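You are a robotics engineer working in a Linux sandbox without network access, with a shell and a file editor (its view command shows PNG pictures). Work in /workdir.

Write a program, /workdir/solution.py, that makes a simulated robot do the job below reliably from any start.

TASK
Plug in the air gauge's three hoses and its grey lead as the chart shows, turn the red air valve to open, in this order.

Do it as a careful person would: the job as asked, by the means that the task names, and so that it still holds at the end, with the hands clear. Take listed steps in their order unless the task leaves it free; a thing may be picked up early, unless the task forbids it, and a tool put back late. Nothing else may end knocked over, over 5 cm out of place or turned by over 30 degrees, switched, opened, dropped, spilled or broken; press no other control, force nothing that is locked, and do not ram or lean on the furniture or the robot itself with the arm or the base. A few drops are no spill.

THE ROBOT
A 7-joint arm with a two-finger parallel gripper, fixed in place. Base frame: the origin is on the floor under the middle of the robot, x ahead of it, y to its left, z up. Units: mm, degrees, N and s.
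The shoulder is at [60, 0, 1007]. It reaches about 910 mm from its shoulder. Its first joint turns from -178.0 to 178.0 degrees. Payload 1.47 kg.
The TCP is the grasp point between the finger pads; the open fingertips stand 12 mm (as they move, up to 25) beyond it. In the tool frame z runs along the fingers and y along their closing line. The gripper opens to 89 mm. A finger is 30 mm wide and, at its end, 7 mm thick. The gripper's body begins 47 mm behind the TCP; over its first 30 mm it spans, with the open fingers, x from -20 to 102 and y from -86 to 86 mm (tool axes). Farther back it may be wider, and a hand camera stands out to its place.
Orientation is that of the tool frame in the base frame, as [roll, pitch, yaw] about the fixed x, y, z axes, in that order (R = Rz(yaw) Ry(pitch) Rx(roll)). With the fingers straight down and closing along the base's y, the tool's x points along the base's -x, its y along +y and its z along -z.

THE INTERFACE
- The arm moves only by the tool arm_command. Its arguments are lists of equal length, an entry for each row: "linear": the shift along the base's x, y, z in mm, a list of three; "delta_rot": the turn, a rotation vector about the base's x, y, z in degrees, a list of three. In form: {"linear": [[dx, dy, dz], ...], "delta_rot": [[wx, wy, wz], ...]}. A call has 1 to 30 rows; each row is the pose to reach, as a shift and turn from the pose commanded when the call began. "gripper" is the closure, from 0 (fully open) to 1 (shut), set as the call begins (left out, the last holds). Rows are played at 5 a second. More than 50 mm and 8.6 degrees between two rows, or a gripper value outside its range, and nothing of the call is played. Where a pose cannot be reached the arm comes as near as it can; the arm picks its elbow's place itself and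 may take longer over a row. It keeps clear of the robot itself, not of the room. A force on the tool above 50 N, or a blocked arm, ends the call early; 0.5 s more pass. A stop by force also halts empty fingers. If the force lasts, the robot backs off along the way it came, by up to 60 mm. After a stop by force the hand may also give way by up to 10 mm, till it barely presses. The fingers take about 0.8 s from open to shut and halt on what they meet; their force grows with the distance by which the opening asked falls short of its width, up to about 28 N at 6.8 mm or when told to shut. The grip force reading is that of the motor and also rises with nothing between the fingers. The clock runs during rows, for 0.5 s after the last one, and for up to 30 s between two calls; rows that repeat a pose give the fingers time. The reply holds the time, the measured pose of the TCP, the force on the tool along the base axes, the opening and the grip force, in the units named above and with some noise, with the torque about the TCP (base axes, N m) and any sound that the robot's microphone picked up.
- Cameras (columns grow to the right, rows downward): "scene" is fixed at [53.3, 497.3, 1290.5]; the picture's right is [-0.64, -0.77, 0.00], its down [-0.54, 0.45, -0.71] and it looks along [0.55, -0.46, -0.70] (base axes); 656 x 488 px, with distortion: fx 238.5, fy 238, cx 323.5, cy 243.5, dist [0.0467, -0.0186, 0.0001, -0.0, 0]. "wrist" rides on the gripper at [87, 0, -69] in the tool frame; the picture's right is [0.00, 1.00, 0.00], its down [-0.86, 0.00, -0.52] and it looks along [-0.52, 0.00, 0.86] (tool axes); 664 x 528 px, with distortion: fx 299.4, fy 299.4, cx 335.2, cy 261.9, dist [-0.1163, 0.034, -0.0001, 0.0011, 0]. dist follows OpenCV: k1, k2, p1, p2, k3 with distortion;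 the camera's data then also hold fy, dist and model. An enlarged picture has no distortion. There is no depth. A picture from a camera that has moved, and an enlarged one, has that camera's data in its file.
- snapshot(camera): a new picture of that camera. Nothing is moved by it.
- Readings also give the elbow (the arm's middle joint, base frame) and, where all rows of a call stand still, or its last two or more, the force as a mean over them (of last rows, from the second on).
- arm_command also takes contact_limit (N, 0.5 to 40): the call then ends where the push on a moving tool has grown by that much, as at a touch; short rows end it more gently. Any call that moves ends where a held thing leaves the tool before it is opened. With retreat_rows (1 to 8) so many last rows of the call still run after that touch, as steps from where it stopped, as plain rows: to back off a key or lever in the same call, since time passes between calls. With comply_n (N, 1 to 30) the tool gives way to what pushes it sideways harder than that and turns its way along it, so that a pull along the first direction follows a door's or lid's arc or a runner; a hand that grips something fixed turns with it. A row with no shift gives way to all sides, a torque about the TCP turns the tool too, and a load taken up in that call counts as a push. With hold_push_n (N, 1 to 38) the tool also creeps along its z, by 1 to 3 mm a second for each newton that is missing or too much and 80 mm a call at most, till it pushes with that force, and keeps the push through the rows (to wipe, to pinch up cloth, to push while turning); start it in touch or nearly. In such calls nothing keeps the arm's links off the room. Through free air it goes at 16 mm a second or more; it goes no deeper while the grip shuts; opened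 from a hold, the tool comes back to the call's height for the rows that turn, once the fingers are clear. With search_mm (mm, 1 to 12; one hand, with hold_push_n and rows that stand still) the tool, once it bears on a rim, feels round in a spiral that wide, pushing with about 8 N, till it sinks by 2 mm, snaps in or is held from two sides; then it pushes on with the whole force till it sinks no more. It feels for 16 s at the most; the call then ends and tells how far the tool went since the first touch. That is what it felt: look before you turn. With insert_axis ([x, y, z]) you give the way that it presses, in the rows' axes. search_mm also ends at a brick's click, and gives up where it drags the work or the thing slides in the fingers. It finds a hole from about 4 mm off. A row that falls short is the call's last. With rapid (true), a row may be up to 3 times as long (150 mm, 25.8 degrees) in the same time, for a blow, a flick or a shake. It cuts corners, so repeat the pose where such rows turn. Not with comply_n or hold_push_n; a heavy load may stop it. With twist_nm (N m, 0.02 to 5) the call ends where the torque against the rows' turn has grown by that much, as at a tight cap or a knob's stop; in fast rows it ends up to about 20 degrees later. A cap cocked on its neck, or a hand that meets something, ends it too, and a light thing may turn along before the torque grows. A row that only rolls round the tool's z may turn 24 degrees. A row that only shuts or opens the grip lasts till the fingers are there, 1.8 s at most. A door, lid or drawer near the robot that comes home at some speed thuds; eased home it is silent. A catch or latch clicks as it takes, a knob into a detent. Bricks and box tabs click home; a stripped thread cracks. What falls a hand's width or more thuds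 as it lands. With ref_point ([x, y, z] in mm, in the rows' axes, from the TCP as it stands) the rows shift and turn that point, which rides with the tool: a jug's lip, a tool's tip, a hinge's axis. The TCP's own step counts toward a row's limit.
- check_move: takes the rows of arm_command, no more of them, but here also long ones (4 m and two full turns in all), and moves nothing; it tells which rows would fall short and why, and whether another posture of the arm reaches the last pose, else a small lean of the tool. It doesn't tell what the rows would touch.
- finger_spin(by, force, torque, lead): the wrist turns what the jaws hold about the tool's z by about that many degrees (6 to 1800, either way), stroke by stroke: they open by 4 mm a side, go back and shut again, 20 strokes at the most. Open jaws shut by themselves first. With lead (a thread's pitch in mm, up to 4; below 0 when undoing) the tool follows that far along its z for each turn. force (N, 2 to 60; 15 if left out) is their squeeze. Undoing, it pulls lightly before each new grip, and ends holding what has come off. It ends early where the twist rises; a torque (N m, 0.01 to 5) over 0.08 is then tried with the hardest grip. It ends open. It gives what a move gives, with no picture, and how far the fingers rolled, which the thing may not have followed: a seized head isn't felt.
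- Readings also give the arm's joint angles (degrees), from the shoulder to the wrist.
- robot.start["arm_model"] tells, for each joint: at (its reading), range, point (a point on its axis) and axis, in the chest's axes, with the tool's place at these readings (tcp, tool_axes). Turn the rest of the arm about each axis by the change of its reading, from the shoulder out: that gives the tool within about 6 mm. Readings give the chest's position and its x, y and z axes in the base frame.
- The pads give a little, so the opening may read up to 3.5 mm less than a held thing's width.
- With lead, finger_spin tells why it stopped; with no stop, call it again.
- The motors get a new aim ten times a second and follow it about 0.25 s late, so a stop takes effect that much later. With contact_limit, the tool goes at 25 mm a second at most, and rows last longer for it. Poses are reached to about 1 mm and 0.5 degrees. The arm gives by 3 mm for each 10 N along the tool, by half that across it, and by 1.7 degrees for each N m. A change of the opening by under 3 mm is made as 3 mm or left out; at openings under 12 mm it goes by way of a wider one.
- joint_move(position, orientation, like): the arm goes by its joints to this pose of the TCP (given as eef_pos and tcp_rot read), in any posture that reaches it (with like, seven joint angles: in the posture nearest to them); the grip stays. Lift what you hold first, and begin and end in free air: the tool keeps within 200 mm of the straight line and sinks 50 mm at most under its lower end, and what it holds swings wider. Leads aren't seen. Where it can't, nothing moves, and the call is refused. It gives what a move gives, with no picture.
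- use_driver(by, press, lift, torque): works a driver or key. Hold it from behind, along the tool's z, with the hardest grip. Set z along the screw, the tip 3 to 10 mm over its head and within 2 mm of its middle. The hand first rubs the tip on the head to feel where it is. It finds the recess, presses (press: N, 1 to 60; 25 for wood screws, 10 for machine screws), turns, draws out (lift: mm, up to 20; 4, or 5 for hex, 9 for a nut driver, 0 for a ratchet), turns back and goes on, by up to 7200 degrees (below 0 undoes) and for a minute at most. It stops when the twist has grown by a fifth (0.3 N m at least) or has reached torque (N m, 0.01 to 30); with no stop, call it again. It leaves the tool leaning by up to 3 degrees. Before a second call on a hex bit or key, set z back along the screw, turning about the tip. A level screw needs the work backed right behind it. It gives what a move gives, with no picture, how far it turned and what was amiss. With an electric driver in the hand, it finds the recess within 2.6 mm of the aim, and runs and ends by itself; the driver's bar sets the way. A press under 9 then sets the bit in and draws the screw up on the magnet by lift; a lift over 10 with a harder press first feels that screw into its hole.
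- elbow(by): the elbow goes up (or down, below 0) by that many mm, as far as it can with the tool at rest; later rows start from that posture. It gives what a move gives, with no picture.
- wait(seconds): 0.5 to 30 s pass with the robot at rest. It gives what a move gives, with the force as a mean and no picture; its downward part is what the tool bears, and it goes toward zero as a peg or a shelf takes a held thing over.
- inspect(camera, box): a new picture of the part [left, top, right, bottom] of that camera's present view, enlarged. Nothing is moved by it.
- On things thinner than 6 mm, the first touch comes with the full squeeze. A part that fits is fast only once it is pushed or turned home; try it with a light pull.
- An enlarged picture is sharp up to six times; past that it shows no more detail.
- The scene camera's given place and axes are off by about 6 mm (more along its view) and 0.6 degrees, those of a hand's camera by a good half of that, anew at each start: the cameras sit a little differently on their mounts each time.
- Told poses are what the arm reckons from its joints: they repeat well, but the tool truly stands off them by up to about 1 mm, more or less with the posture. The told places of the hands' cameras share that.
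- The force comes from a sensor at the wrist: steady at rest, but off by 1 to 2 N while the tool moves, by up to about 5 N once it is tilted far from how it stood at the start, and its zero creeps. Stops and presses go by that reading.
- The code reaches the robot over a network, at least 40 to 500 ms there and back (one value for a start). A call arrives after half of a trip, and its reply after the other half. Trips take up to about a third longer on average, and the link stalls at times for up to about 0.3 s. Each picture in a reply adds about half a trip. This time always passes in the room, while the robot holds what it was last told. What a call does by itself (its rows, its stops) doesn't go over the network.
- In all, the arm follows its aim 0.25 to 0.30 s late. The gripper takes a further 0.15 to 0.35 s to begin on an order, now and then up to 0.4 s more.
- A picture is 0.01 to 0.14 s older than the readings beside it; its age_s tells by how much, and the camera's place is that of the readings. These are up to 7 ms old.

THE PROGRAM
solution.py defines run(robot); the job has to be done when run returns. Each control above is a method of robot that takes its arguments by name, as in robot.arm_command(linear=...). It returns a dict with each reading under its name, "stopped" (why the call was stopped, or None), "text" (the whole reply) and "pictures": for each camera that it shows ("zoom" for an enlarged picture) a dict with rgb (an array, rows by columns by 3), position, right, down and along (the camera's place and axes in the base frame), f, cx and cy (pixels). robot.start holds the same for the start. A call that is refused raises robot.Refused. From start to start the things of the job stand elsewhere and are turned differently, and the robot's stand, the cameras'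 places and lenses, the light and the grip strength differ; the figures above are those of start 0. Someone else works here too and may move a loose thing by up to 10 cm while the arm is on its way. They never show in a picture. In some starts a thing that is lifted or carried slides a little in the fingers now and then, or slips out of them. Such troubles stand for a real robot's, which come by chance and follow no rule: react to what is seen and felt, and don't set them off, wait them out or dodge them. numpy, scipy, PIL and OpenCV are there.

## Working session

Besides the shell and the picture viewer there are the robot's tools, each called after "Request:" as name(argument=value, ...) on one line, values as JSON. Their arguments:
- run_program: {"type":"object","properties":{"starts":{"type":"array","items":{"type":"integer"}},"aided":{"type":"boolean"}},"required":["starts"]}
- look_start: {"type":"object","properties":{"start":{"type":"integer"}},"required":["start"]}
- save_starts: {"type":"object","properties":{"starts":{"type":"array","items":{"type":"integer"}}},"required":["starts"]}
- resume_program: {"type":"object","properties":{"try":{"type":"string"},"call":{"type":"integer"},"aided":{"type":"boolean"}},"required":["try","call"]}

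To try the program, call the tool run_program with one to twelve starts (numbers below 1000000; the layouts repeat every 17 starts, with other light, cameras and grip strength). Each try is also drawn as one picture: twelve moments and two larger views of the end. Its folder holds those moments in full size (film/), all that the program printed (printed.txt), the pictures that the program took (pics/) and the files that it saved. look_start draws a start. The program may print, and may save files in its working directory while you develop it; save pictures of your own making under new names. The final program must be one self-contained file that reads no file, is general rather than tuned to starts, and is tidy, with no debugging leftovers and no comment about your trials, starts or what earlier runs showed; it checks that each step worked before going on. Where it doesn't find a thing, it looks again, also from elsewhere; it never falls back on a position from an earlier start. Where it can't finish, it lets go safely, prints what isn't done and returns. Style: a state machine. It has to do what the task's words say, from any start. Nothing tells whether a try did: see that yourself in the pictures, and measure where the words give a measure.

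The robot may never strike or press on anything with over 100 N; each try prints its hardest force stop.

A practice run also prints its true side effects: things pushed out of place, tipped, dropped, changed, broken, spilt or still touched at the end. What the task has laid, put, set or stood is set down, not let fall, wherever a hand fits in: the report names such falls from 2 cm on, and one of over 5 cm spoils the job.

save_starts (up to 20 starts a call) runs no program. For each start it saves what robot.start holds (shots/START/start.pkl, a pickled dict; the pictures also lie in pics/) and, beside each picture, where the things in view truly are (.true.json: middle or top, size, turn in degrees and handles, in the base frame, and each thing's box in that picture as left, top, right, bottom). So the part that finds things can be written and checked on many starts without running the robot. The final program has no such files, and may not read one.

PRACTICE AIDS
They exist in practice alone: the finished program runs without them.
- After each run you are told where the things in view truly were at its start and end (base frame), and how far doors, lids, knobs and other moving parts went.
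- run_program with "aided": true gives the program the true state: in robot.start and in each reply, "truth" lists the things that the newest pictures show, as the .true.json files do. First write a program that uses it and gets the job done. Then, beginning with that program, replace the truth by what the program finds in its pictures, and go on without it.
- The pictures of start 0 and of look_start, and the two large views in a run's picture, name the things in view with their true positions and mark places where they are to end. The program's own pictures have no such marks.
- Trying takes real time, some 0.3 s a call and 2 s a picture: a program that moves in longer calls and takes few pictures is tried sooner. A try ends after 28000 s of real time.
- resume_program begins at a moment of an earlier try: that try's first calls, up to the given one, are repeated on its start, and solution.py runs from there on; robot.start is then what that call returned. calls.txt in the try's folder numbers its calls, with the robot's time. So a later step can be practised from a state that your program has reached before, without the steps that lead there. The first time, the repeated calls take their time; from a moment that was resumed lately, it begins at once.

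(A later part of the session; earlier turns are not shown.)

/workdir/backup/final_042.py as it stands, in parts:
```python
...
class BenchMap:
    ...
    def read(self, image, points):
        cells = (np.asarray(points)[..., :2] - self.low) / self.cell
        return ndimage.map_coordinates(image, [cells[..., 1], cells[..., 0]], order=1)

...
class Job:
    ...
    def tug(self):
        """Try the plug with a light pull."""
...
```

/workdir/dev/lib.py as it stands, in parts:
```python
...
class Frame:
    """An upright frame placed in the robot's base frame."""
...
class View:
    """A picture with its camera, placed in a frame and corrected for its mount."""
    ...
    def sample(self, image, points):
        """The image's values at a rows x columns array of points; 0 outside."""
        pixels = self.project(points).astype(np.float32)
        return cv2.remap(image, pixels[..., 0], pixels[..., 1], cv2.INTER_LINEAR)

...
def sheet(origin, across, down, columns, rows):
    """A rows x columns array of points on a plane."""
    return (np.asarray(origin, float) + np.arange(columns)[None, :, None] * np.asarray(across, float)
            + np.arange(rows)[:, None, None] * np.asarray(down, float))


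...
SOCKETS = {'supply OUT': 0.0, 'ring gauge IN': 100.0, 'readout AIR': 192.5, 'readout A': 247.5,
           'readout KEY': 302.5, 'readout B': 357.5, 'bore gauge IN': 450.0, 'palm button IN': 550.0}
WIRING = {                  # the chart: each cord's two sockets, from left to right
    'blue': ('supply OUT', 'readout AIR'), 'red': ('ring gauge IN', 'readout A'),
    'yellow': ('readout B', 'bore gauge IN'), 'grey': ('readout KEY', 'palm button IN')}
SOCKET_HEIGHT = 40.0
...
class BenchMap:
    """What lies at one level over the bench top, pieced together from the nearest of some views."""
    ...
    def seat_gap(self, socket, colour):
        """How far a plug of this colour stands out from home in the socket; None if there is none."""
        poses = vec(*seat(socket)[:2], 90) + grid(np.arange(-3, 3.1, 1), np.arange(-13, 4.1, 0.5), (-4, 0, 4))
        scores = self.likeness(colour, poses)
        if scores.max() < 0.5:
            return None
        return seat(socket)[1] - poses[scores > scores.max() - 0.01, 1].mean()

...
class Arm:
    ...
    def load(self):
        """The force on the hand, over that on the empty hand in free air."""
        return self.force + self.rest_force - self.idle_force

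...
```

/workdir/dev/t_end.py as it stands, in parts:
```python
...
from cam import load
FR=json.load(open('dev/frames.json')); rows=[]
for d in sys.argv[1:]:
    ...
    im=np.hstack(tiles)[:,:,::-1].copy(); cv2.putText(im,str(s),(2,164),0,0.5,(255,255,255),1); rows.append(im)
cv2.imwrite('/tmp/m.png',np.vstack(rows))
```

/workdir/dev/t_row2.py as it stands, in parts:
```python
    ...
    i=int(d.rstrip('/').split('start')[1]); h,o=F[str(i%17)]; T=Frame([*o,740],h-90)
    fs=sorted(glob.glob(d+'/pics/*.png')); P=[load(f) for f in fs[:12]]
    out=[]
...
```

```bash
cd /workdir && cat > dev/t_706.py <<'E'
import sys,glob,json,os; sys.path.insert(0,'dev')
from lib import *
from cam import load
FR=json.load(open('dev/frames.json'))
d=sys.argv[1]; s=int(d.split('start')[1]); h,o=FR[str(s%17)]; fr=Frame((*o,740),h-90)
P=sorted(glob.glob(d+'/pics/*.png'),key=lambda f:int(f.split('/')[-1].split('_')[0]))
tiles=[]
for p in P:
    n=os.path.basename(p)
    if 'scene' in n: continue
    v=View(load(p),fr)
    if 'zoom' in n: print(n,'zoom at x',v.place.round(0)); continue
    if abs(v.place[0]-280)<40 and v.place[2]>230:
        M=BenchMap([v],(-60,-200),(610,0),1.0,level=SOCKET_HEIGHT)
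        print(n,v.place.round(0),{k:(None if (g:=M.seat_gap(k,c)) is None else round(g,1)) for c,pair in WIRING.items() for k in pair if 150<SOCKETS[k]<400})
        im=v.sample(v.rgb,sheet((220,14,40),(0.3,0,0),(0,-0.3,0),550,230))[:,:,::-1].copy(); cv2.putText(im,n,(2,224),0,0.5,(255,255,255),1); tiles.append(im)
tiles=tiles[-12:]
if len(tiles)%2: tiles.append(tiles[0]*0)
cv2.imwrite('/tmp/m.png',np.vstack([np.hstack(tiles[i:i+2]) for i in range(0,len(tiles),2)]))
E
python3 dev/t_706.py runs/043_start706; sed -n 160,245p runs/043_start706/calls.txt | tr '\n' ';'
```

```text
034_wrist.png [ 274. -116.  337.] {'readout AIR': None, 'readout A': None, 'readout B': None, 'readout KEY': None}
067_wrist.png [ 273. -118.  339.] {'readout AIR': None, 'readout A': None, 'readout B': None, 'readout KEY': None}
088_wrist.png [ 271. -118.  340.] {'readout AIR': None, 'readout A': None, 'readout B': None, 'readout KEY': None}
111_wrist.png [ 271. -118.  339.] {'readout AIR': None, 'readout A': None, 'readout B': None, 'readout KEY': None}
124_zoom.png zoom at x [360. -24. 156.]
157_wrist.png [ 273. -118.  340.] {'readout AIR': None, 'readout A': None, 'readout B': np.float64(1.5), 'readout KEY': None}
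170_zoom.png zoom at x [305. -25. 156.]
201_wrist.png [ 273. -118.  340.] {'readout AIR': None, 'readout A': None, 'readout B': np.float64(2.5), 'readout KEY': np.float64(4.0)}
214_zoom.png zoom at x [251. -24. 156.]
247_wrist.png [ 273. -118.  340.] {'readout AIR': None, 'readout A': np.float64(2.5), 'readout B': np.float64(2.0), 'readout KEY': np.float64(3.8)}
268_wrist.png [ 273. -119.  340.] {'readout AIR': None, 'readout A': np.float64(2.5), 'readout B': np.float64(2.2), 'readout KEY': np.float64(4.0)}
280_zoom.png zoom at x [194. -23. 156.]
312_wrist.png [ 273. -117.  339.] {'readout AIR': np.float64(2.5), 'readout A': np.float64(2.2), 'readout B': np.float64(1.5), 'readout KEY': np.float64(3.6)}
324_zoom.png zoom at x [103. -23. 156.]
358_wrist.png [ 272. -117.  340.] {'readout AIR': np.float64(2.5), 'readout A': np.float64(2.5), 'readout B': np.float64(1.5), 'readout KEY': np.float64(3.6)}
370_zoom.png zoom at x [  2. -23. 156.]
400_wrist.png [ 272. -117.  339.] {'readout AIR': np.float64(2.5), 'readout A': np.float64(2.5), 'readout B': np.float64(1.5), 'readout KEY': np.float64(3.5)}
423_wrist.png [ 272. -117.  339.] {'readout AIR': np.float64(2.2), 'readout A': np.float64(2.5), 'readout B': np.float64(1.8), 'readout KEY': np.float64(3.8)}
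436_zoom.png zoom at x [452. -24. 159.]
470_wrist.png [ 273. -118.  339.] {'readout AIR': np.float64(2.5), 'readout A': np.float64(2.6), 'readout B': np.float64(2.0), 'readout KEY': np.float64(4.2)}
484_zoom.png zoom at x [534. -24. 155.]
515_wrist.png [ 272. -118.  339.] {'readout AIR': np.float64(2.5), 'readout A': np.float64(2.5), 'readout B': np.float64(2.0), 'readout KEY': np.float64(4.2)}
535_wrist.png [ 273. -118.  339.] {'readout AIR': np.float64(2.5), 'readout A': np.float64(2.5), 'readout B': np.float64(2.0), 'readout KEY': np.float64(3.8)}
160 269.6 s arm_command;161 270.8 s arm_command;162 272.0 s arm_command;163 273.9 s arm_command;164 275.0 s arm_command;165 276.6 s arm_command;166 279.1 s arm_command;167 279.3 s snapshot;168 281.8 s arm_command;169 281.9 s snapshot;170 284.4 s arm_command;171 284.4 s snapshot;172 289.4 s arm_command;173 289.5 s snapshot;174 289.8 s check_move;175 291.2 s arm_command;176 292.4 s arm_command;177 295.3 s arm_command;178 297.4 s arm_command;179 302.0 s arm_command;180 302.1 s inspect;181 305.4 s arm_command;182 306.6 s arm_command;183 307.6 s arm_command;184 308.8 s arm_command;185 311.6 s arm_command;186 312.9 s arm_command;187 314.1 s arm_command;188 315.3 s arm_command;189 316.5 s arm_command;190 317.8 s arm_command;191 318.9 s arm_command;192 320.2 s arm_command;193 321.4 s arm_command;194 322.6 s arm_command;195 323.8 s arm_command;196 325.1 s arm_command;197 326.3 s arm_command;198 327.5 s arm_command;199 328.7 s arm_command;200 329.9 s arm_command;201 331.1 s arm_command;202 332.4 s arm_command;203 333.6 s arm_command;204 334.8 s arm_command;205 336.6 s arm_command;206 337.6 s arm_command;207 339.3 s arm_command;208 341.9 s arm_command;209 342.0 s snapshot;210 344.4 s arm_command;211 344.5 s snapshot;212 347.0 s arm_command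;213 347.1 s snapshot;214 351.9 s arm_command;215 352.0 s snapshot;216 352.2 s check_move;217 353.6 s arm_command;218 354.8 s arm_command;219 357.6 s arm_command;220 359.6 s arm_command;221 361.4 s arm_command;222 362.6 s arm_command;223 365.2 s arm_command;224 367.0 s arm_command;225 368.1 s arm_command;226 370.1 s arm_command;227 373.7 s arm_command;228 373.9 s snapshot;229 376.3 s arm_command;230 376.4 s snapshot;231 378.9 s arm_command;232 379.0 s snapshot;233 383.7 s arm_command;234 383.8 s snapshot;235 384.0 s check_move;236 385.5 s arm_command;237 386.7 s arm_command;238 389.7 s arm_command;239 391.7 s arm_command;240 395.9 s arm_command;241 396.0 s inspect;242 399.4 s arm_command;243 400.5 s arm_command;244 401.5 s arm_command;245 402.7 s arm_command;
```

View /tmp/m.png

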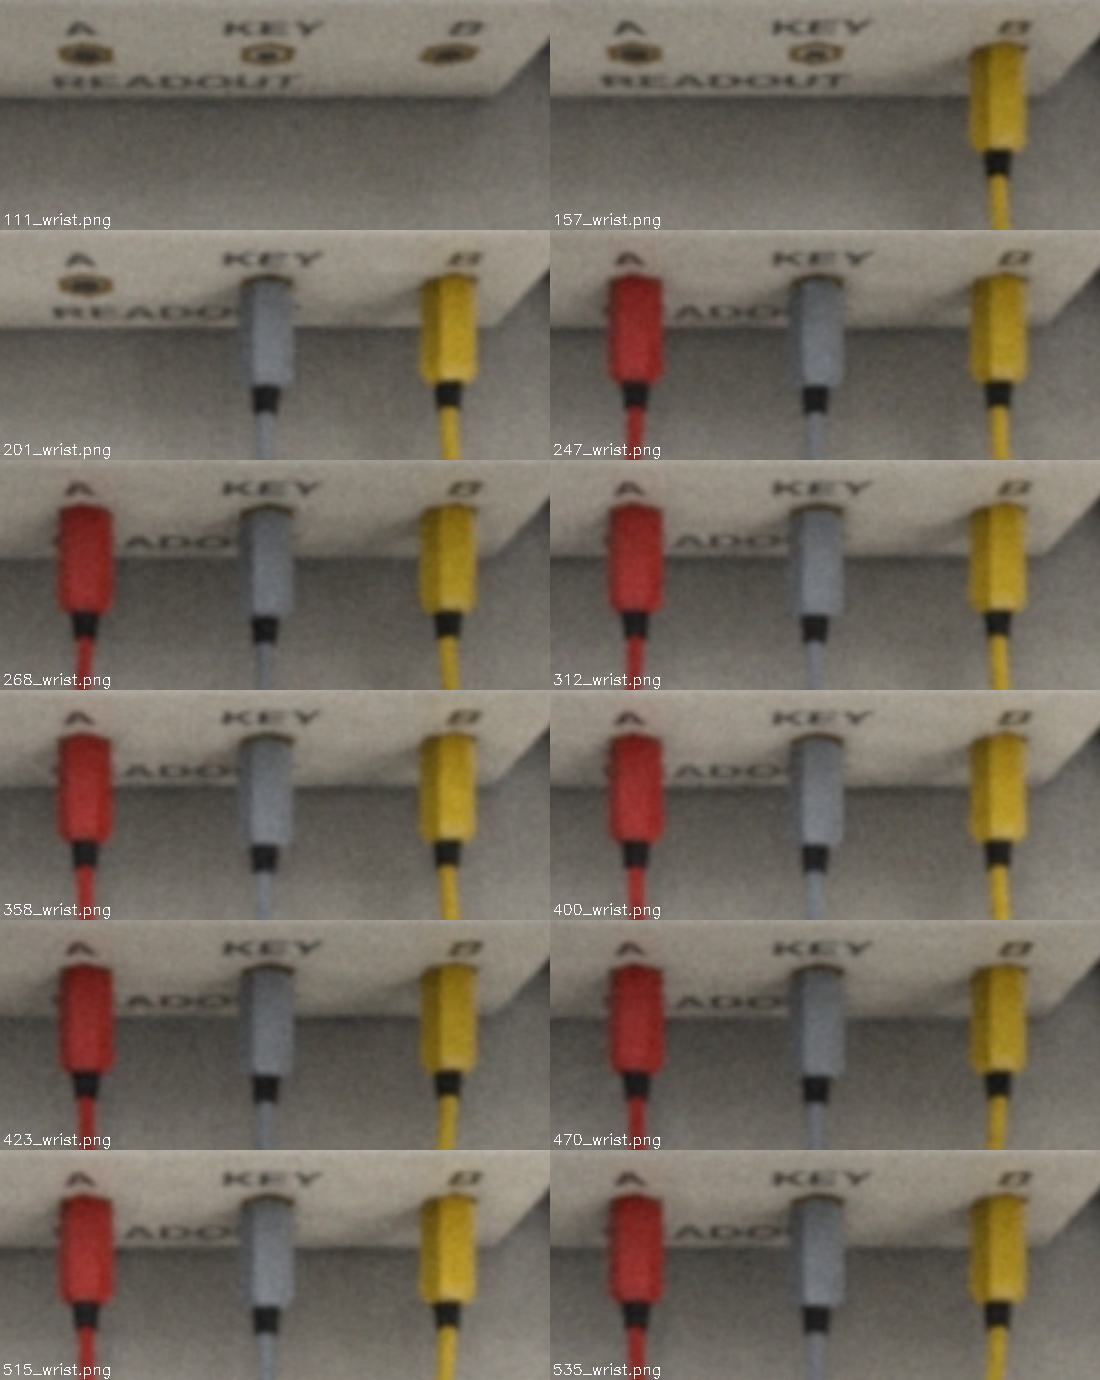

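```bash
cd /workdir
cat > solution.py <<'E'
import numpy as np
def run(robot):
    def plug():
        r=robot.snapshot(camera='wrist')
        return [t['centre'] for t in r.get('truth') or [] if 'grey' in t['name'] and 'plug' in t['name']]
    print(robot.start['text'][:700]); print(plug())
    def step(d):
        r=robot.arm_command(linear=[[0,d,0]]*3,delta_rot=[[0,0,0]]*3)
        print(d,r['eef_pos'],r.get('mean force',r['wrist_force']),r['width'],[l for l in r['text'].splitlines() if 'heard' in l],plug())
        return r.get('mean force',r['wrist_force'])[1]
    f0=step(0)
    for _ in range(14):
        if step(1.0)-f0<-20: break
    for _ in range(26):
        if step(-0.9)-f0>12: break
E
```

```text
(no output)
```

Request:
resume_program(try="043_start706", call=204, aided=true)

```text
start 706: the program ran to its end; ended at 386 s after 75 calls; force stops 0; side effects: red hose ring in is still touched; picture: runs/044_start706/film.png
truly, at the start (base frame, mm): blue hose middle [235.0, 409.0, 743.0]; blue hose plug middle [2.0, 394.0, 747.0], turned 94.0 degrees; blue hose plug middle [469.0, 424.0, 747.0], turned 94.0 degrees; red hose middle [10.0, 538.0, 743.0]; red hose plug middle [-219.0, 587.0, 747.0], turned 78.0 degrees; red hose plug middle [239.0, 488.0, 747.0], turned 78.0 degrees; yellow hose middle [577.0, 481.0, 743.0]; yellow hose plug middle [349.0, 533.0, 747.0], turned 77.0 degrees; yellow hose plug middle [805.0, 428.0, 747.0], turned 77.0 degrees; grey lead middle [373.0, 469.0, 743.0]; grey lead plug middle [139.0, 482.0, 747.0], turned 87.0 degrees; grey lead plug middle [606.0, 456.0, 747.0], turned 87.0 degrees; red air valve middle [24.0, 662.0, 825.0], turned to 0.0 degrees (shut 0.0, open 90.0)
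truly, at the end (base frame, mm): blue hose middle [-17.0, 414.0, 743.0]; blue hose plug middle [-251.0, 410.0, 747.0], turned 94.0 degrees; blue hose plug middle [217.0, 413.0, 747.0], turned 90.0 degrees; red hose middle [120.0, 453.0, 751.0]; red hose plug middle [-87.0, 523.0, 747.0], turned 55.0 degrees; red hose plug middle [272.0, 540.0, 780.0], turned -180.0 degrees; yellow hose middle [541.0, 440.0, 751.0]; yellow hose plug middle [383.0, 553.0, 780.0], turned 0.0 degrees; yellow hose plug middle [768.0, 434.0, 747.0], turned 98.0 degrees; grey lead middle [454.0, 415.0, 752.0]; grey lead plug middle [327.0, 551.0, 780.0], turned -1.0 degrees; grey lead plug middle [671.0, 413.0, 747.0], turned 96.0 degrees; red air valve middle [24.0, 662.0, 825.0], turned to 0.0 degrees (shut 0.0, open 90.0); connection chart middle [213.0, 919.0, 918.0], turned 1.0 degrees
truly, parts that move: red air valve turns from 0 (shut) to 90 (open) degrees: 0 at the start, 0 to 0 on the way, 0 at the end
80.0], [671.0, 413.0, 747.0]]
-0.9 [273.5, 541.8, 799.8] [-3.21, -14.08, 6.51] 16.3 [] [[327.0, 551.0, 780.0], [671.0, 413.0, 747.0]]
-0.9 [273.5, 541.8, 799.8] [-3.19, -13.91, 6.43] 16.3 [] [[327.0, 551.0, 780.0], [671.0, 413.0, 747.0]]
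-0.9 [273.5, 541.7, 799.7] [-2.4, -11.62, 5.44] 16.3 [] [[327.0, 551.0, 780.0], [671.0, 413.0, 747.0]]
-0.9 [273.5, 541.7, 799.6] [-1.6, -9.43, 4.39] 16.3 [] [[327.0, 551.0, 780.0], [671.0, 413.0, 747.0]]
-0.9 [273.5, 541.6, 799.6] [-1.64, -6.94, 3.31] 16.3 [] [[327.0, 551.0, 780.0], [671.0, 413.0, 747.0]]
-0.9 [273.5, 541.5, 799.4] [-0.96, -4.89, 2.27] 16.3 [] [[327.0, 551.0, 780.0], [671.0, 413.0, 747.0]]
-0.9 [273.4, 541.5, 799.4] [-0.95, -4.85, 2.23] 16.3 [] [[327.0, 551.0, 780.0], [671.0, 413.0, 747.0]]
-0.9 [273.5, 541.5, 799.3] [-0.99, -2.5, 1.06] 16.3 [] [[327.0, 551.0, 780.0], [671.0, 413.0, 747.0]]
-0.9 [273.4, 541.4, 799.3] [-0.16, -0.16, -0.17] 16.3 [] [[327.0, 551.0, 780.0], [671.0, 413.0, 747.0]]
-0.9 [273.4, 541.4, 799.3] [1.14, 3.31, -2.91] 16.3 [] [[327.0, 551.0, 780.0], [671.0, 413.0, 747.0]]
-0.9 [273.4, 541.3, 799.2] [1.18, 5.94, -4.05] 16.3 [] [[327.0, 551.0, 780.0], [671.0, 413.0, 747.0]]
-0.9 [273.4, 541.2, 799.2] [1.8, 7.91, -4.92] 16.3 [] [[327.0, 551.0, 780.0], [671.0, 413.0, 747.0]]
-0.9 [273.4, 541.2, 799.2] [1.9, 8.23, -5.05] 16.3 [] [[327.0, 551.0, 780.0], [671.0, 413.0, 747.0]]
-0.9 [273.1, 540.5, 799.2] [2.36, 8.8, -5.37] 16.3 [] [[327.0, 551.0, 780.0], [671.0, 413.0, 747.0]]
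-0.9 [273.3, 539.2, 799.3] [1.88, 8.83, -5.16] 16.3 [] [[327.0, 551.0, 780.0], [671.0, 413.0, 747.0]]
-0.9 [273.1, 538.4, 799.2] [2.67, 8.72, -5.1] 16.3 [] [[327.0, 551.0, 780.0], [671.0, 413.0, 747.0]]
-0.9 [273.1, 534.6, 799.3] [0.97, 3.26, -2.4] 16.3 [] [[327.0, 551.0, 780.0], [671.0, 413.0, 747.0]]
-0.9 [273.1, 534.2, 799.4] [1.31, 3.04, -2.88] 16.3 [] [[327.0, 551.0, 780.0], [671.0, 413.0, 747.0]]
-0.9 [273.2, 532.4, 799.6] [0.63, 2.31, -2.57] 16.3 [] [[327.0, 551.0, 780.0], [671.0, 413.0, 747.0]]
-0.9 [273.1, 530.7, 799.4] [0.32, -1.61, -2.41] 16.3 ['heard: pop'] [[327.0, 551.0, 780.0], [671.0, 413.0, 747.0]]
-0.9 [273.1, 530.4, 799.5] [0.49, -1.14, -3.15] 16.3 [] [[327.0, 551.0, 780.0], [671.0, 413.0, 747.0]]
-0.9 [273.4, 529.4, 799.9] [0.38, -1.31, -1.88] 16.3 [] [[327.0, 551.0, 780.0], [671.0, 413.0, 747.0]]
-0.9 [272.9, 528.5, 799.7] [0.18, -0.12, -0.35] 16.3 [] [[327.0, 551.0, 780.0], [671.0, 413.0, 747.0]]
-0.9 [272.9, 528.4, 799.6] [0.14, -0.03, -0.28] 16.3 [] [[327.0, 551.0, 780.0], [671.0, 413.0, 747.0]]
```

```bash
cd /workdir && head -24 runs/044_start706/printed.txt | cut -c1-200; grep -n inspect runs/043_start706/calls.txt; sed -n 138,168p runs/043_start706/calls.txt | tr '\n' ';'
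```

```text
t: 334.8
eef_pos: [273.3, 541.1, 800.2]
tcp_rot: [-179.9, -9.1, 90.4]
wrist_force: [-0.6, 0.8, 0.7]
mean force: [-0.76, 0.91, 1.01]
torque: [0.02, 0.04, 0.02]
width: 16.3
grasp_force: 27.7
joint angles: [54.6, 29.4, 13.8, 110.1, -5.3, 33.1, -20.0]
elbow: [159.0, 161.0, 1237.0]
joints allow a turn about the tool's z of: [230.0, -190.0]
chest position: [0.1, 0.0, 1007.0]
chest axes: [[1.0, 0.0, 0.0], [0.0, 1.0, 0.0], [0.0, 0.0, 1.0]]
[[327.0, 551.0, 780.0], [671.0, 413.0, 747.0]]
0 [273.3, 541.1, 800.2] [-0.39, 0.45, 0.48] 16.3 [] [[327.0, 551.0, 780.0], [671.0, 413.0, 747.0]]
1.0 [273.3, 541.1, 800.2] [-0.98, -2.31, 1.38] 16.3 [] [[327.0, 551.0, 780.0], [671.0, 413.0, 747.0]]
1.0 [273.3, 541.2, 800.3] [-0.99, -5.03, 2.47] 16.3 [] [[327.0, 551.0, 780.0], [671.0, 413.0, 747.0]]
1.0 [273.3, 541.2, 800.3] [-0.95, -5.02, 2.42] 16.3 [] [[327.0, 551.0, 780.0], [671.0, 413.0, 747.0]]
1.0 [273.3, 541.2, 800.3] [-1.68, -7.29, 3.44] 16.3 [] [[327.0, 551.0, 780.0], [671.0, 413.0, 747.0]]
1.0 [273.3, 541.3, 800.4] [-1.66, -9.91, 4.52] 16.3 [] [[327.0, 551.0, 780.0], [671.0, 413.0, 747.0]]
1.0 [273.3, 541.3, 800.4] [-2.37, -12.11, 5.51] 16.3 [] [[327.0, 551.0, 780.0], [671.0, 413.0, 747.0]]
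1.0 [273.4, 541.4, 800.3] [-3.4, -15.15, 7.94] 16.3 [] [[327.0, 551.0, 780.0], [671.0, 413.0, 747.0]]
1.0 [273.3, 541.6, 800.2] [-3.05, -16.67, 7.33] 16.3 [] [[327.0, 551.0, 780.0], [671.0, 413.0, 747.0]]
1.0 [273.5, 541.7, 800.1] [-3.91, -19.0, 8.41] 16.3 [] [[327.0, 551.0, 780.0], [671.0, 413.0, 747.0]]
99:99 181.8 s inspect
140:140 241.7 s inspect
180:180 302.1 s inspect
241:241 396.0 s inspect
283:283 457.7 s inspect
326:326 519.1 s inspect
389:389 618.1 s inspect
435:435 683.4 s inspect
138 237.7 s arm_command;139 241.5 s arm_command;140 241.7 s inspect;141 244.9 s arm_command;142 245.9 s arm_command;143 246.9 s arm_command;144 248.2 s arm_command;145 251.1 s arm_command;146 252.3 s arm_command;147 253.7 s arm_command;148 255.0 s arm_command;149 256.2 s arm_command;150 257.4 s arm_command;151 258.6 s arm_command;152 259.8 s arm_command;153 261.0 s arm_command;154 262.2 s arm_command;155 263.5 s arm_command;156 264.7 s arm_command;157 265.9 s arm_command;158 267.1 s arm_command;159 268.3 s arm_command;160 269.6 s arm_command;161 270.8 s arm_command;162 272.0 s arm_command;163 273.9 s arm_command;164 275.0 s arm_command;165 276.6 s arm_command;166 279.1 s arm_command;167 279.3 s snapshot;168 281.8 s arm_command;
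```

Request:
resume_program(try="043_start706", call=162, aided=true)

```text
start 706: the program ran to its end; ended at 326 s after 77 calls; force stops 0; side effects: grey lead readout key is still touched; picture: runs/045_start706/film.png
truly, at the start (base frame, mm): blue hose middle [235.0, 409.0, 743.0]; blue hose plug middle [2.0, 394.0, 747.0], turned 94.0 degrees; blue hose plug middle [469.0, 424.0, 747.0], turned 94.0 degrees; red hose middle [10.0, 538.0, 743.0]; red hose plug middle [-219.0, 587.0, 747.0], turned 78.0 degrees; red hose plug middle [239.0, 488.0, 747.0], turned 78.0 degrees; yellow hose middle [577.0, 481.0, 743.0]; yellow hose plug middle [349.0, 533.0, 747.0], turned 77.0 degrees; yellow hose plug middle [805.0, 428.0, 747.0], turned 77.0 degrees; grey lead middle [373.0, 469.0, 743.0]; grey lead plug middle [139.0, 482.0, 747.0], turned 87.0 degrees; grey lead plug middle [606.0, 456.0, 747.0], turned 87.0 degrees; red air valve middle [24.0, 662.0, 825.0], turned to 0.0 degrees (shut 0.0, open 90.0)
truly, at the end (base frame, mm): blue hose middle [-17.0, 414.0, 743.0]; blue hose plug middle [-251.0, 410.0, 747.0], turned 94.0 degrees; blue hose plug middle [217.0, 413.0, 747.0], turned 90.0 degrees; red hose middle [10.0, 538.0, 743.0]; red hose plug middle [-219.0, 587.0, 747.0], turned 78.0 degrees; red hose plug middle [239.0, 488.0, 747.0], turned 78.0 degrees; yellow hose middle [541.0, 440.0, 751.0]; yellow hose plug middle [383.0, 553.0, 780.0], turned 0.0 degrees; yellow hose plug middle [768.0, 434.0, 747.0], turned 98.0 degrees; grey lead middle [453.0, 409.0, 750.0]; grey lead plug middle [327.0, 539.0, 777.0], turned 0.0 degrees; grey lead plug middle [671.0, 413.0, 747.0], turned 96.0 degrees; red air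 valve middle [24.0, 662.0, 825.0], turned to 0.0 degrees (shut 0.0, open 90.0); connection chart middle [213.0, 919.0, 918.0], turned 1.0 degrees
truly, parts that move: red air valve turns from 0 (shut) to 90 (open) degrees: 0 at the start, 0 to 0 on the way, 0 at the end
[[328.0, 553.0, 780.0], [671.0, 413.0, 747.0]]
-0.9 [328.3, 539.5, 800.4] [-4.57, -14.72, 5.71] 16.6 [] [[328.0, 553.0, 780.0], [671.0, 413.0, 747.0]]
-0.9 [328.3, 539.5, 800.4] [-4.57, -14.05, 5.5] 16.6 [] [[328.0, 553.0, 780.0], [671.0, 413.0, 747.0]]
-0.9 [328.2, 539.5, 800.4] [-3.55, -11.82, 4.59] 16.3 [] [[328.0, 553.0, 780.0], [671.0, 413.0, 747.0]]
-0.9 [328.2, 539.4, 800.3] [-2.52, -9.51, 3.61] 16.3 [] [[328.0, 553.0, 780.0], [671.0, 413.0, 747.0]]
-0.9 [328.2, 539.4, 800.3] [-2.4, -7.07, 2.92] 16.3 [] [[328.0, 553.0, 780.0], [671.0, 413.0, 747.0]]
-0.9 [328.1, 539.4, 800.3] [-1.48, -4.93, 2.05] 16.3 [] [[328.0, 553.0, 780.0], [671.0, 413.0, 747.0]]
-0.9 [328.1, 539.4, 800.3] [-1.43, -4.8, 2.01] 16.3 [] [[328.0, 553.0, 780.0], [671.0, 413.0, 747.0]]
-0.9 [328.1, 539.3, 800.3] [-1.24, -2.51, 1.1] 16.3 [] [[328.0, 553.0, 780.0], [671.0, 413.0, 747.0]]
-0.9 [328.0, 539.3, 800.3] [-0.19, -0.28, 0.04] 16.3 [] [[328.0, 553.0, 780.0], [671.0, 413.0, 747.0]]
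-0.9 [327.9, 539.2, 800.3] [0.93, 2.25, -0.82] 16.3 [] [[328.0, 553.0, 780.0], [671.0, 413.0, 747.0]]
-0.9 [328.4, 538.8, 801.9] [1.26, 3.46, 1.98] 15.7 [] [[328.0, 553.0, 779.0], [671.0, 413.0, 747.0]]
-0.9 [328.4, 538.8, 801.8] [2.23, 5.79, 1.16] 15.7 [] [[328.0, 553.0, 779.0], [671.0, 413.0, 747.0]]
-0.9 [328.4, 538.7, 801.8] [1.43, 5.95, 1.41] 15.7 [] [[328.0, 553.0, 779.0], [671.0, 413.0, 747.0]]
-0.9 [328.4, 538.7, 801.7] [2.32, 8.1, 0.44] 15.7 [] [[328.0, 553.0, 779.0], [671.0, 412.0, 747.0]]
-0.9 [328.5, 538.1, 801.7] [2.84, 9.1, 0.06] 15.7 [] [[328.0, 552.0, 779.0], [671.0, 412.0, 747.0]]
-0.9 [328.4, 536.7, 801.6] [2.97, 9.22, 0.15] 15.7 [] [[328.0, 551.0, 779.0], [671.0, 412.0, 747.0]]
-0.9 [328.2, 535.7, 801.8] [3.18, 8.93, 0.46] 15.7 [] [[328.0, 550.0, 779.0], [671.0, 413.0, 747.0]]
-0.9 [328.3, 532.1, 802.0] [2.13, 5.05, 1.85] 15.7 [] [[328.0, 546.0, 779.0], [671.0, 413.0, 747.0]]
-0.9 [328.3, 531.9, 802.0] [1.51, 3.33, 2.16] 15.7 [] [[328.0, 546.0, 779.0], [671.0, 413.0, 747.0]]
-0.9 [328.5, 530.8, 801.8] [0.97, 3.0, 2.27] 15.7 [] [[328.0, 545.0, 779.0], [671.0, 413.0, 747.0]]
-0.9 [328.5, 527.6, 801.7] [0.94, 0.49, 3.27] 15.7 ['heard: pop'] [[328.0, 541.0, 779.0], [671.0, 413.0, 747.0]]
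-0.9 [328.3, 526.3, 800.7] [0.16, -0.79, 2.93] 15.4 [] [[328.0, 540.0, 778.0], [671.0, 413.0, 747.0]]
-0.9 [328.3, 526.3, 800.7] [0.1, -1.15, 2.85] 15.4 [] [[328.0, 540.0, 778.0], [671.0, 413.0, 747.0]]
-0.9 [327.9, 525.6, 800.0] [0.37, -0.19, 0.19] 15.4 [] [[327.0, 539.0, 777.0], [671.0, 413.0, 747.0]]
```

```bash
cd /workdir && head -30 runs/045_start706/printed.txt | cut -c1-200
```

```text
t: 272.0
eef_pos: [327.8, 537.4, 800.4]
tcp_rot: [179.7, -9.8, 89.7]
wrist_force: [-0.4, 0.5, 0.6]
mean force: [-0.56, 0.74, 0.7]
torque: [0.07, -0.01, 0.02]
width: 16.3
grasp_force: 27.7
joint angles: [98.1, 39.9, -41.2, 103.0, 43.8, 43.7, -55.6]
elbow: [63.0, 221.0, 1207.0]
joints allow a turn about the tool's z of: [240.0, -180.0]
chest position: [0.1, 0.0, 1007.0]
chest axes: [[1.0, 0.0, 0.0], [0.0, 1.0, 0.0], [0.0, 0.0, 1.0]]
[[328.0, 551.0, 780.0], [671.0, 413.0, 747.0]]
0 [327.8, 537.4, 800.5] [-0.19, 0.11, 0.44] 16.3 [] [[328.0, 551.0, 780.0], [671.0, 413.0, 747.0]]
1.0 [327.7, 537.4, 800.6] [-1.42, -2.65, 1.35] 16.3 [] [[328.0, 551.0, 780.0], [671.0, 413.0, 747.0]]
1.0 [327.8, 537.5, 800.6] [-2.06, -5.41, 2.64] 16.3 [] [[328.0, 551.0, 780.0], [671.0, 413.0, 747.0]]
1.0 [327.8, 537.6, 800.6] [-3.07, -8.2, 4.59] 16.3 [] [[328.0, 551.0, 780.0], [671.0, 413.0, 747.0]]
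1.0 [327.8, 538.2, 800.5] [-3.72, -9.15, 4.98] 16.3 [] [[328.0, 552.0, 780.0], [671.0, 413.0, 747.0]]
1.0 [328.1, 539.1, 800.5] [-3.89, -9.19, 5.01] 16.3 [] [[328.0, 553.0, 780.0], [671.0, 413.0, 747.0]]
1.0 [328.1, 539.2, 800.5] [-3.48, -10.58, 5.37] 16.3 [] [[328.0, 553.0, 780.0], [671.0, 413.0, 747.0]]
1.0 [328.1, 539.2, 800.5] [-4.33, -12.8, 6.35] 16.3 [] [[328.0, 553.0, 780.0], [671.0, 413.0, 747.0]]
1.0 [328.2, 539.3, 800.5] [-5.3, -15.12, 7.22] 16.3 [] [[328.0, 553.0, 780.0], [671.0, 413.0, 747.0]]
1.0 [328.2, 539.4, 800.5] [-5.4, -17.5, 8.01] 16.3 [] [[328.0, 553.0, 780.0], [671.0, 413.0, 747.0]]
1.0 [328.3, 539.4, 800.5] [-6.31, -19.69, 8.88] 16.3 [] [[328.0, 553.0, 780.0], [671.0, 413.0, 747.0]]
1.0 [328.4, 539.5, 800.5] [-7.3, -21.89, 9.75] 16.3 [] [[328.0, 553.0, 780.0], [671.0, 413.0, 747.0]]
-0.9 [328.4, 539.5, 800.5] [-5.75, -18.93, 7.24] 16.3 [] [[328.0, 553.0, 780.0], [671.0, 413.0, 747.0]]
-0.9 [328.3, 539.5, 800.4] [-4.64, -16.53, 6.21] 16.3 [] [[328.0, 553.0, 780.0], [671.0, 413.0, 747.0]]
-0.9 [328.3, 539.5, 800.4] [-4.57, -14.72, 5.71] 16.6 [] [[328.0, 553.0, 780.0], [671.0, 413.0, 747.0]]
-0.9 [328.3, 539.5, 800.4] [-4.57, -14.05, 5.5] 16.6 [] [[328.0, 553.0, 780.0], [671.0, 413.0, 747.0]]
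```

```bash
cd /workdir && cp backup/final_042.py solution.py
python3 - <<'E'
import re,glob,numpy as np
F=[];D=[]
for d in sorted(glob.glob('runs/04[1]*')+glob.glob('runs/03[47]*')):
    try: L=open(d+'/log.txt').read().splitlines()
    except: continue
    for k,l in enumerate(L):
        if 'snap' in l and l.startswith('  #'):
            F.append(-float(re.search(r'F \[(\S+) (\S+)',l).group(2)))
F=np.array(F); print(len(F)); print(np.histogram(F,bins=[-5,4,6,7,8,9,10,11,12,14,16,20,40]))
T=[]
for d in sorted(glob.glob('runs/04[1]*')+glob.glob('runs/03[47]*')):
    L=open(d+'/log.txt').read().splitlines(); on=False; m=0
    for l in L:
        if l.startswith('=='):
            if on: T.append(m)
            on=l.startswith('== tug'); m=0
        elif on and l.startswith('  #'): m=max(m,float(re.search(r'F \[(\S+) (\S+)',l).group(2)))
print('tug',np.histogram(T,bins=[0,4,5,6,7,8,9,12,30]))
E
grep -n -B8 -A14 snap runs/041_start513/log.txt | head -60 | cut -c1-190; grep "gaps" runs/041_start513/log.txt | cut -c1-90
```

```text
288
(array([ 0,  0,  0,  1,  3, 37, 51, 92, 87, 17,  0,  0]), array([-5,  4,  6,  7,  8,  9, 10, 11, 12, 14, 16, 20, 40]))
tug (array([  0, 138, 109,  35,   6,   0,   0,   0]), array([ 0,  4,  5,  6,  7,  8,  9, 12, 30]))
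96-  #93 t204 [359.0 -26.9 39.2] [89.6 10.7 -0.1] F [-0.7 -1.0 1.9] w 14.4 d 5.8 e [0.5 -0.9] T [0.00 0.06 0.03] J [34 28 -21 113 27 34 -52] 
97-  #94 t206 [359.3 -26.3 39.2] [89.6 10.4 0.0] F [-0.8 -4.1 3.0] w 14.4 d 6.4 e [0.8 -0.9] T [-0.02 0.06 0.04] J [34 28 -22 112 27 35 -51] 
98-  #95 t207 [359.1 -25.4 39.1] [89.5 10.4 0.2] F [-1.0 -6.7 2.7] w 14.4 d 7.2 e [0.6 -1.0] T [-0.13 0.10 0.05] J [33 28 -21 112 27 35 -51] 
99-  #96 t209 [359.1 -24.7 38.9] [89.9 10.8 0.3] F [-1.9 -10.0 3.9] w 14.4 d 7.9 e [0.6 -1.2] T [-0.13 0.09 0.09] J [33 28 -21 112 28 35 -52] 
100-  #97 t210 [359.2 -24.4 39.3] [89.7 10.4 0.2] F [-2.1 -12.2 2.8] w 14.4 d 8.2 e [0.7 -0.8] T [-0.26 0.08 0.09] J [33 28 -21 112 27 35 -51] 
101-  #98 t212 [359.1 -24.0 39.4] [89.6 10.2 0.1] F [-1.6 -14.4 3.2] w 14.4 d 8.7 e [0.6 -0.7] T [-0.30 0.04 0.05] J [34 29 -21 112 27 35 -51] 
102-  #99 t213 [359.2 -23.8 39.2] [89.7 10.5 0.1] F [-1.2 -16.2 2.3] w 14.4 d 8.9 e [0.7 -0.9] T [-0.35 0.11 0.07] J [33 28 -21 112 27 35 -51] 
103-  #100 t215 [358.9 -23.2 39.2] [89.7 10.4 0.1] F [-1.2 -17.4 1.8] w 14.4 d 9.4 e [0.4 -0.9] T [-0.40 0.10 0.06] J [33 29 -21 112 27 35 -51] 
104:  #101 t216 [358.9 -19.2 39.0] [89.3 11.0 -0.6] F [1.0 -12.7 -0.6] w 14.4 d 13.4 e [0.4 -1.1] T [-0.40 0.04 0.01] J [34 29 -21 112 27 34 -51]  heard: snap
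105-  #102 t218 [359.0 -19.2 39.0] [89.5 11.2 -0.3] F [2.7 -5.7 -3.4] w 14.4 d 13.5 e [0.5 -1.0] T [-0.33 -0.02 -0.06] J [33 29 -21 112 28 34 -51] 
106-  #103 t219 [359.0 -19.2 38.9] [89.6 11.4 -0.3] F [1.9 -3.4 -2.6] w 14.4 d 13.4 e [0.5 -1.1] T [-0.31 0.00 -0.07] J [33 28 -21 112 28 34 -52] 
107-  #104 t221 [359.2 -19.2 39.1] [90.0 11.0 0.3] F [2.9 -1.5 -3.4] w 14.4 d 13.4 e [0.6 -0.9] T [-0.16 -0.01 -0.10] J [33 29 -20 112 28 35 -52] 
108-  #105 t222 [359.2 -19.2 39.1] [90.0 11.1 -0.1] F [1.3 -2.6 -3.2] w 14.4 d 13.4 e [0.6 -0.9] T [-0.18 0.05 -0.04] J [33 29 -20 112 28 34 -52] 
109-  #106 t224 [359.2 -19.2 39.0] [89.9 11.1 0.0] F [1.2 -2.2 -3.5] w 14.4 d 13.4 e [0.6 -1.0] T [-0.19 0.06 -0.01] J [33 29 -20 112 28 34 -52] 
110-  #107 t226 [359.2 -19.2 39.2] [90.0 10.9 -0.0] F [-1.0 -1.8 -2.2] w 14.4 d 13.4 e [0.7 -0.9] T [-0.17 0.09 0.05] J [33 29 -20 112 27 35 -52] 
111-  #108 t227 [359.1 -19.3 39.2] [89.6 10.8 0.1] F [-1.6 -1.1 -0.6] w 14.4 d 13.4 e [0.6 -0.9] T [-0.05 0.09 0.09] J [33 29 -21 112 27 35 -51] 
112-== tug
113-  #109 t229 [359.0 -19.2 39.1] [89.6 11.0 0.1] F [-0.2 2.3 -0.7] w 14.4 d 13.4 e [0.5 -1.0] T [-0.02 0.09 0.04] J [33 29 -21 112 27 34 -51] 
114-  #110 t230 [359.0 -19.2 39.1] [89.6 11.1 -0.0] F [0.3 4.2 -1.5] w 14.4 d 13.4 e [0.5 -0.9] T [0.00 0.10 0.02] J [33 29 -20 112 28 34 -51] 
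115-  #111 t232 [359.1 -19.3 39.2] [89.6 10.8 0.0] F [-0.8 2.0 1.6] w 14.4 d 13.7 e [0.3 -0.4] T [0.09 0.08 0.04] J [33 29 -21 112 27 35 -51] 
116-  #112 t233 [359.3 -19.3 39.2] [89.9 10.8 -0.1] F [0.3 1.3 0.7] w 14.4 d 13.7 e [0.5 -0.5] T [0.11 0.03 -0.02] J [33 29 -21 112 27 35 -51] 
117-   socket_error [0.3 -0.3 -0.4]
118-== let_go
--
173-  #158 t330 [303.6 -26.0 34.9] [89.2 9.3 0.4] F [0.9 2.2 -0.8] w 16.3 d 6.1 e [0.1 -0.3] T [0.05 -0.01 -0.03] J [67 36 -52 116 50 42 -60] 
174-== push_home
175-  #159 t332 [303.6 -26.0 34.9] [89.2 9.1 0.4] F [-0.3 -2.7 0.9] w 16.3 d 6.1 e [0.1 -0.3] T [-0.04 0.01 0.02] J [67 36 -52 116 50 43 -60] 
176-  #160 t334 [303.9 -24.5 35.1] [89.2 9.0 0.1] F [-1.6 -6.3 2.5] w 16.3 d 7.6 e [0.3 -0.1] T [0.04 0.08 0.09] J [67 36 -52 115 50 43 -60] 
177-  #161 t335 [304.0 -24.0 34.9] [89.3 9.2 -0.2] F [-1.4 -8.1 2.7] w 16.3 d 8.1 e [0.3 -0.3] T [-0.04 0.05 0.06] J [67 36 -52 116 50 42 -60] 
178-  #162 t337 [303.9 -23.1 34.9] [89.1 9.1 0.0] F [-1.9 -11.7 2.8] w 16.3 d 9.0 e [0.3 -0.3] T [-0.11 0.08 0.07] J [67 36 -52 115 50 42 -60] 
179-  #163 t338 [303.9 -22.6 34.9] [89.3 9.1 0.3] F [-1.2 -13.2 1.6] w 16.3 d 9.4 e [0.3 -0.3] T [-0.18 0.09 0.06] J [66 36 -52 115 50 43 -60] 
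180-  #164 t340 [304.0 -22.2 34.7] [89.4 9.1 0.1] F [-1.3 -15.2 2.4] w 16.3 d 9.9 e [0.4 -0.5] T [-0.18 0.04 0.05] J [66 36 -52 115 50 43 -60] 
181:  #165 t341 [303.7 -18.5 34.8] [89.1 9.3 -0.2] F [0.7 -9.1 -1.8] w 16.3 d 13.5 e [0.0 -0.4] T [-0.23 0.00 -0.02] J [67 37 -52 115 50 42 -59]  heard: snap
182-  #166 t343 [303.9 -18.4 34.7] [89.4 9.6 -0.4] F [1.9 -3.0 -3.6] w 16.3 d 13.6 e [0.2 -0.5] T [-0.18 -0.04 -0.07] J [67 36 -51 115 50 42 -60] 
183-  #167 t344 [303.7 -18.5 34.7] [89.2 9.6 0.1] F [1.9 -2.0 -3.3] w 16.3 d 13.6 e [0.1 -0.5] T [-0.13 -0.03 -0.04] J [66 36 -51 115 50 42 -60] 
184-  #168 t346 [303.9 -18.4 34.7] [89.6 9.5 0.1] F [1.3 -2.1 -1.8] w 16.3 d 13.6 e [0.3 -0.5] T [-0.05 0.01 -0.03] J [66 36 -51 115 50 42 -60] 
185-  #169 t348 [303.7 -18.4 34.7] [89.2 9.5 0.1] F [0.4 -1.4 -0.4] w 16.3 d 13.6 e [0.1 -0.5] T [0.01 0.03 0.03] J [66 36 -51 115 50 42 -60] 
186-== tug
187-  #170 t349 [303.7 -18.4 34.7] [89.2 9.6 0.1] F [0.6 1.9 -0.9] w 16.3 d 13.7 e [0.1 -0.5] T [0.05 0.01 0.01] J [66 36 -51 115 50 42 -60] 
188-  #171 t351 [303.7 -18.4 34.7] [89.2 9.7 0.1] F [1.2 4.2 -1.6] w 16.3 d 13.6 e [0.1 -0.5] T [0.08 0.02 0.00] J [66 36 -51 115 50 42 -60] 
189-  #172 t352 [304.0 -18.4 34.8] [89.8 9.4 0.1] F [-1.3 -1.0 2.6] w 16.3 d 13.8 e [0.3 -0.2] T [0.09 0.06 0.05] J [66 36 -51 114 50 42 -60] 
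190-  #173 t354 [303.8 -18.4 34.9] [89.3 9.0 -0.5] F [-1.0 0.1 0.9] w 16.3 d 13.8 e [0.2 -0.0] T [0.03 0.01 0.03] J [67 37 -51 114 49 42 -59] 
191-   socket_error [0.3 -0.5 -0.7]
192-== let_go
193-  #174 t356 [303.9 -18.5 34.9] [89.3 9.0 -0.5] F [-0.3 -0.0 0.1] w 28.3  J [67 37 -51 114 49 42 -59] 
194-  #175 t357 [303.7 -22.1 54.5] [89.3 9.0 -0.5] F [-0.0 -0.3 0.0] w 28.3  J [68 34 -54 115 46 44 -57] 
195-  #176 t359 [303.6 -22.2 150.4] [89.3 9.0 -0.5] F [-0.2 -0.2 0.1] w 28.3  J [78 26 -66 112 35 54 -50] 
--
264-  #239 t485 [194.3 -28.8 34.5] [90.2 9.0 -0.4] F [-0.1 -2.0 0.6] w 16.3 d 4.3 e [0.8 -0.3] T [-0.02 0.06 -0.01] J [30 17 0 129 4 25 -19] 
265-  #240 t486 [194.3 -28.7 34.5] [90.2 8.9 -0.4] F [-0.2 -4.8 1.8] w 16.3 d 4.4 e [0.8 -0.3] T [-0.07 0.04 -0.01] J [30 17 0 129 4 25 -19] 
266-  #241 t488 [194.2 -27.7 34.3] [90.1 9.0 0.2] F [0.3 -7.4 2.8] w 16.3 d 5.5 e [0.8 -0.5] T [-0.07 0.07 -0.01] J [29 17 1 129 5 26 -20] 
267-== push_home
268-  #242 t489 [194.4 -24.8 34.4] [90.6 9.1 0.2] F [-0.0 -6.6 1.3] w 16.3 d 8.3 e [1.0 -0.4] T [-0.10 0.04 0.00] J [29 18 1 128 5 26 -20] 
269-  #243 t491 [194.2 -24.1 34.6] [90.1 9.0 -0.1] F [-0.5 -9.5 2.4] w 16.3 d 9.0 e [0.8 -0.2] T [-0.14 0.07 0.01] J [30 18 1 128 5 26 -19] 
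270-  #244 t492 [194.3 -23.6 34.6] [90.4 8.7 0.1] F [-0.5 -13.6 3.4] w 16.3 d 9.5 e [0.8 -0.3] T [-0.12 0.05 -0.01] J [30 18 1 128 5 26 -20] 
271-  #245 t494 [194.2 -23.1 34.4] [90.2 9.0 -0.1] F [-0.2 -14.4 1.7] w 16.3 d 10.0 e [0.7 -0.4] T [-0.18 0.06 -0.01] J [30 18 1 128 5 26 -19] 
272:  #246 t495 [194.4 -18.7 34.5] [90.5 9.1 0.1] F [-0.2 -12.2 1.1] w 16.3 d 14.4 e [0.9 -0.3] T [-0.15 0.06 -0.02] J [30 18 1 127 5 26 -20]  heard: snap
273-  #247 t497 [194.4 -18.7 34.4] [90.5 9.2 0.0] F [1.3 -2.3 -6.9] w 16.3 d 14.4 e [0.9 -0.4] T [-0.27 0.03 -0.07] J [30 18 1 127 5 26 -20] 
274-  #248 t498 [194.5 -18.7 34.4] [90.6 9.5 -0.1] F [0.8 -2.9 -4.6] w 16.3 d 14.4 e [1.0 -0.4] T [-0.24 0.04 -0.07] J [29 18 1 128 5 25 -20] 
275-  #249 t500 [194.2 -18.6 34.3] [90.1 9.6 0.0] F [-0.0 -1.5 -3.6] w 16.3 d 14.5 e [0.7 -0.5] T [-0.16 0.08 0.00] J [30 18 1 128 5 25 -19] 
   edge -262.5 gaps [] {'supply OUT': ('[-13 -140]', 182, 0.98), 'readout AIR': ('[449 -13
   edge -263.75 gaps [] {'supply OUT': ('[-13 -140]', 182, 0.98), 'readout AIR': ('[449 -1
   edge -263.75 gaps [] {'supply OUT': ('[-266 -157]', 181, 0.97), 'readout AIR': ('[198 -
   edge -263.75 gaps [1.0] {'supply OUT': ('[-266 -157]', 181, 0.97), 'readout AIR': ('[19
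   edge -263.75 gaps [1.0] {'supply OUT': ('[-266 -157]', 181, 0.97), 'readout AIR': ('[19
   edge -262.5 gaps [1.0 1.2] {'supply OUT': ('[-266 -157]', 181, 0.97), 'readout AIR': ('
   edge -263.75 gaps [0.2 1.5] {'supply OUT': ('[-266 -157]', 181, 0.98), 'readout AIR': (
   edge -263.75 gaps [1.0 1.8] {'supply OUT': ('[-266 -157]', 181, 0.97), 'readout AIR': (
   edge -263.75 gaps [1.0 1.0 1.8] {'supply OUT': ('[-179 -169]', 175, 0.97), 'ring gauge 
   edge -263.75 gaps [1.0 1.0 1.0 1.8] {'supply OUT': ('[-178 -169]', 176, 0.98), 'ring ga
   edge -263.75 gaps [1.2 -0.5 1.2 1.0 1.8] {'supply OUT': ('[-104 -190]', 160, 0.97), 'bo
   edge -263.75 gaps [1.0 -0.3 1.2 1.0 2.0] {'supply OUT': ('[-114 -192]', 160, 0.97), 'bo
   edge -263.75 gaps [-0.5 1.0 -0.5 1.0 1.0 1.8] {'bore gauge IN': ('[713 -208]', 3, 0.94)
   edge -263.75 gaps [-0.5 1.0 -0.4 1.0 1.0 2.2 1.5] {'palm button IN': ('[667 -50]', 31, 
   edge -262.5 gaps [-0.5 1.0 0.0 1.0 1.1 2.0 1.4 2.4] {}
   edge -263.75 gaps [-0.2 1.0 0.0 1.0 1.0 2.5 1.5 2.6] {}
```

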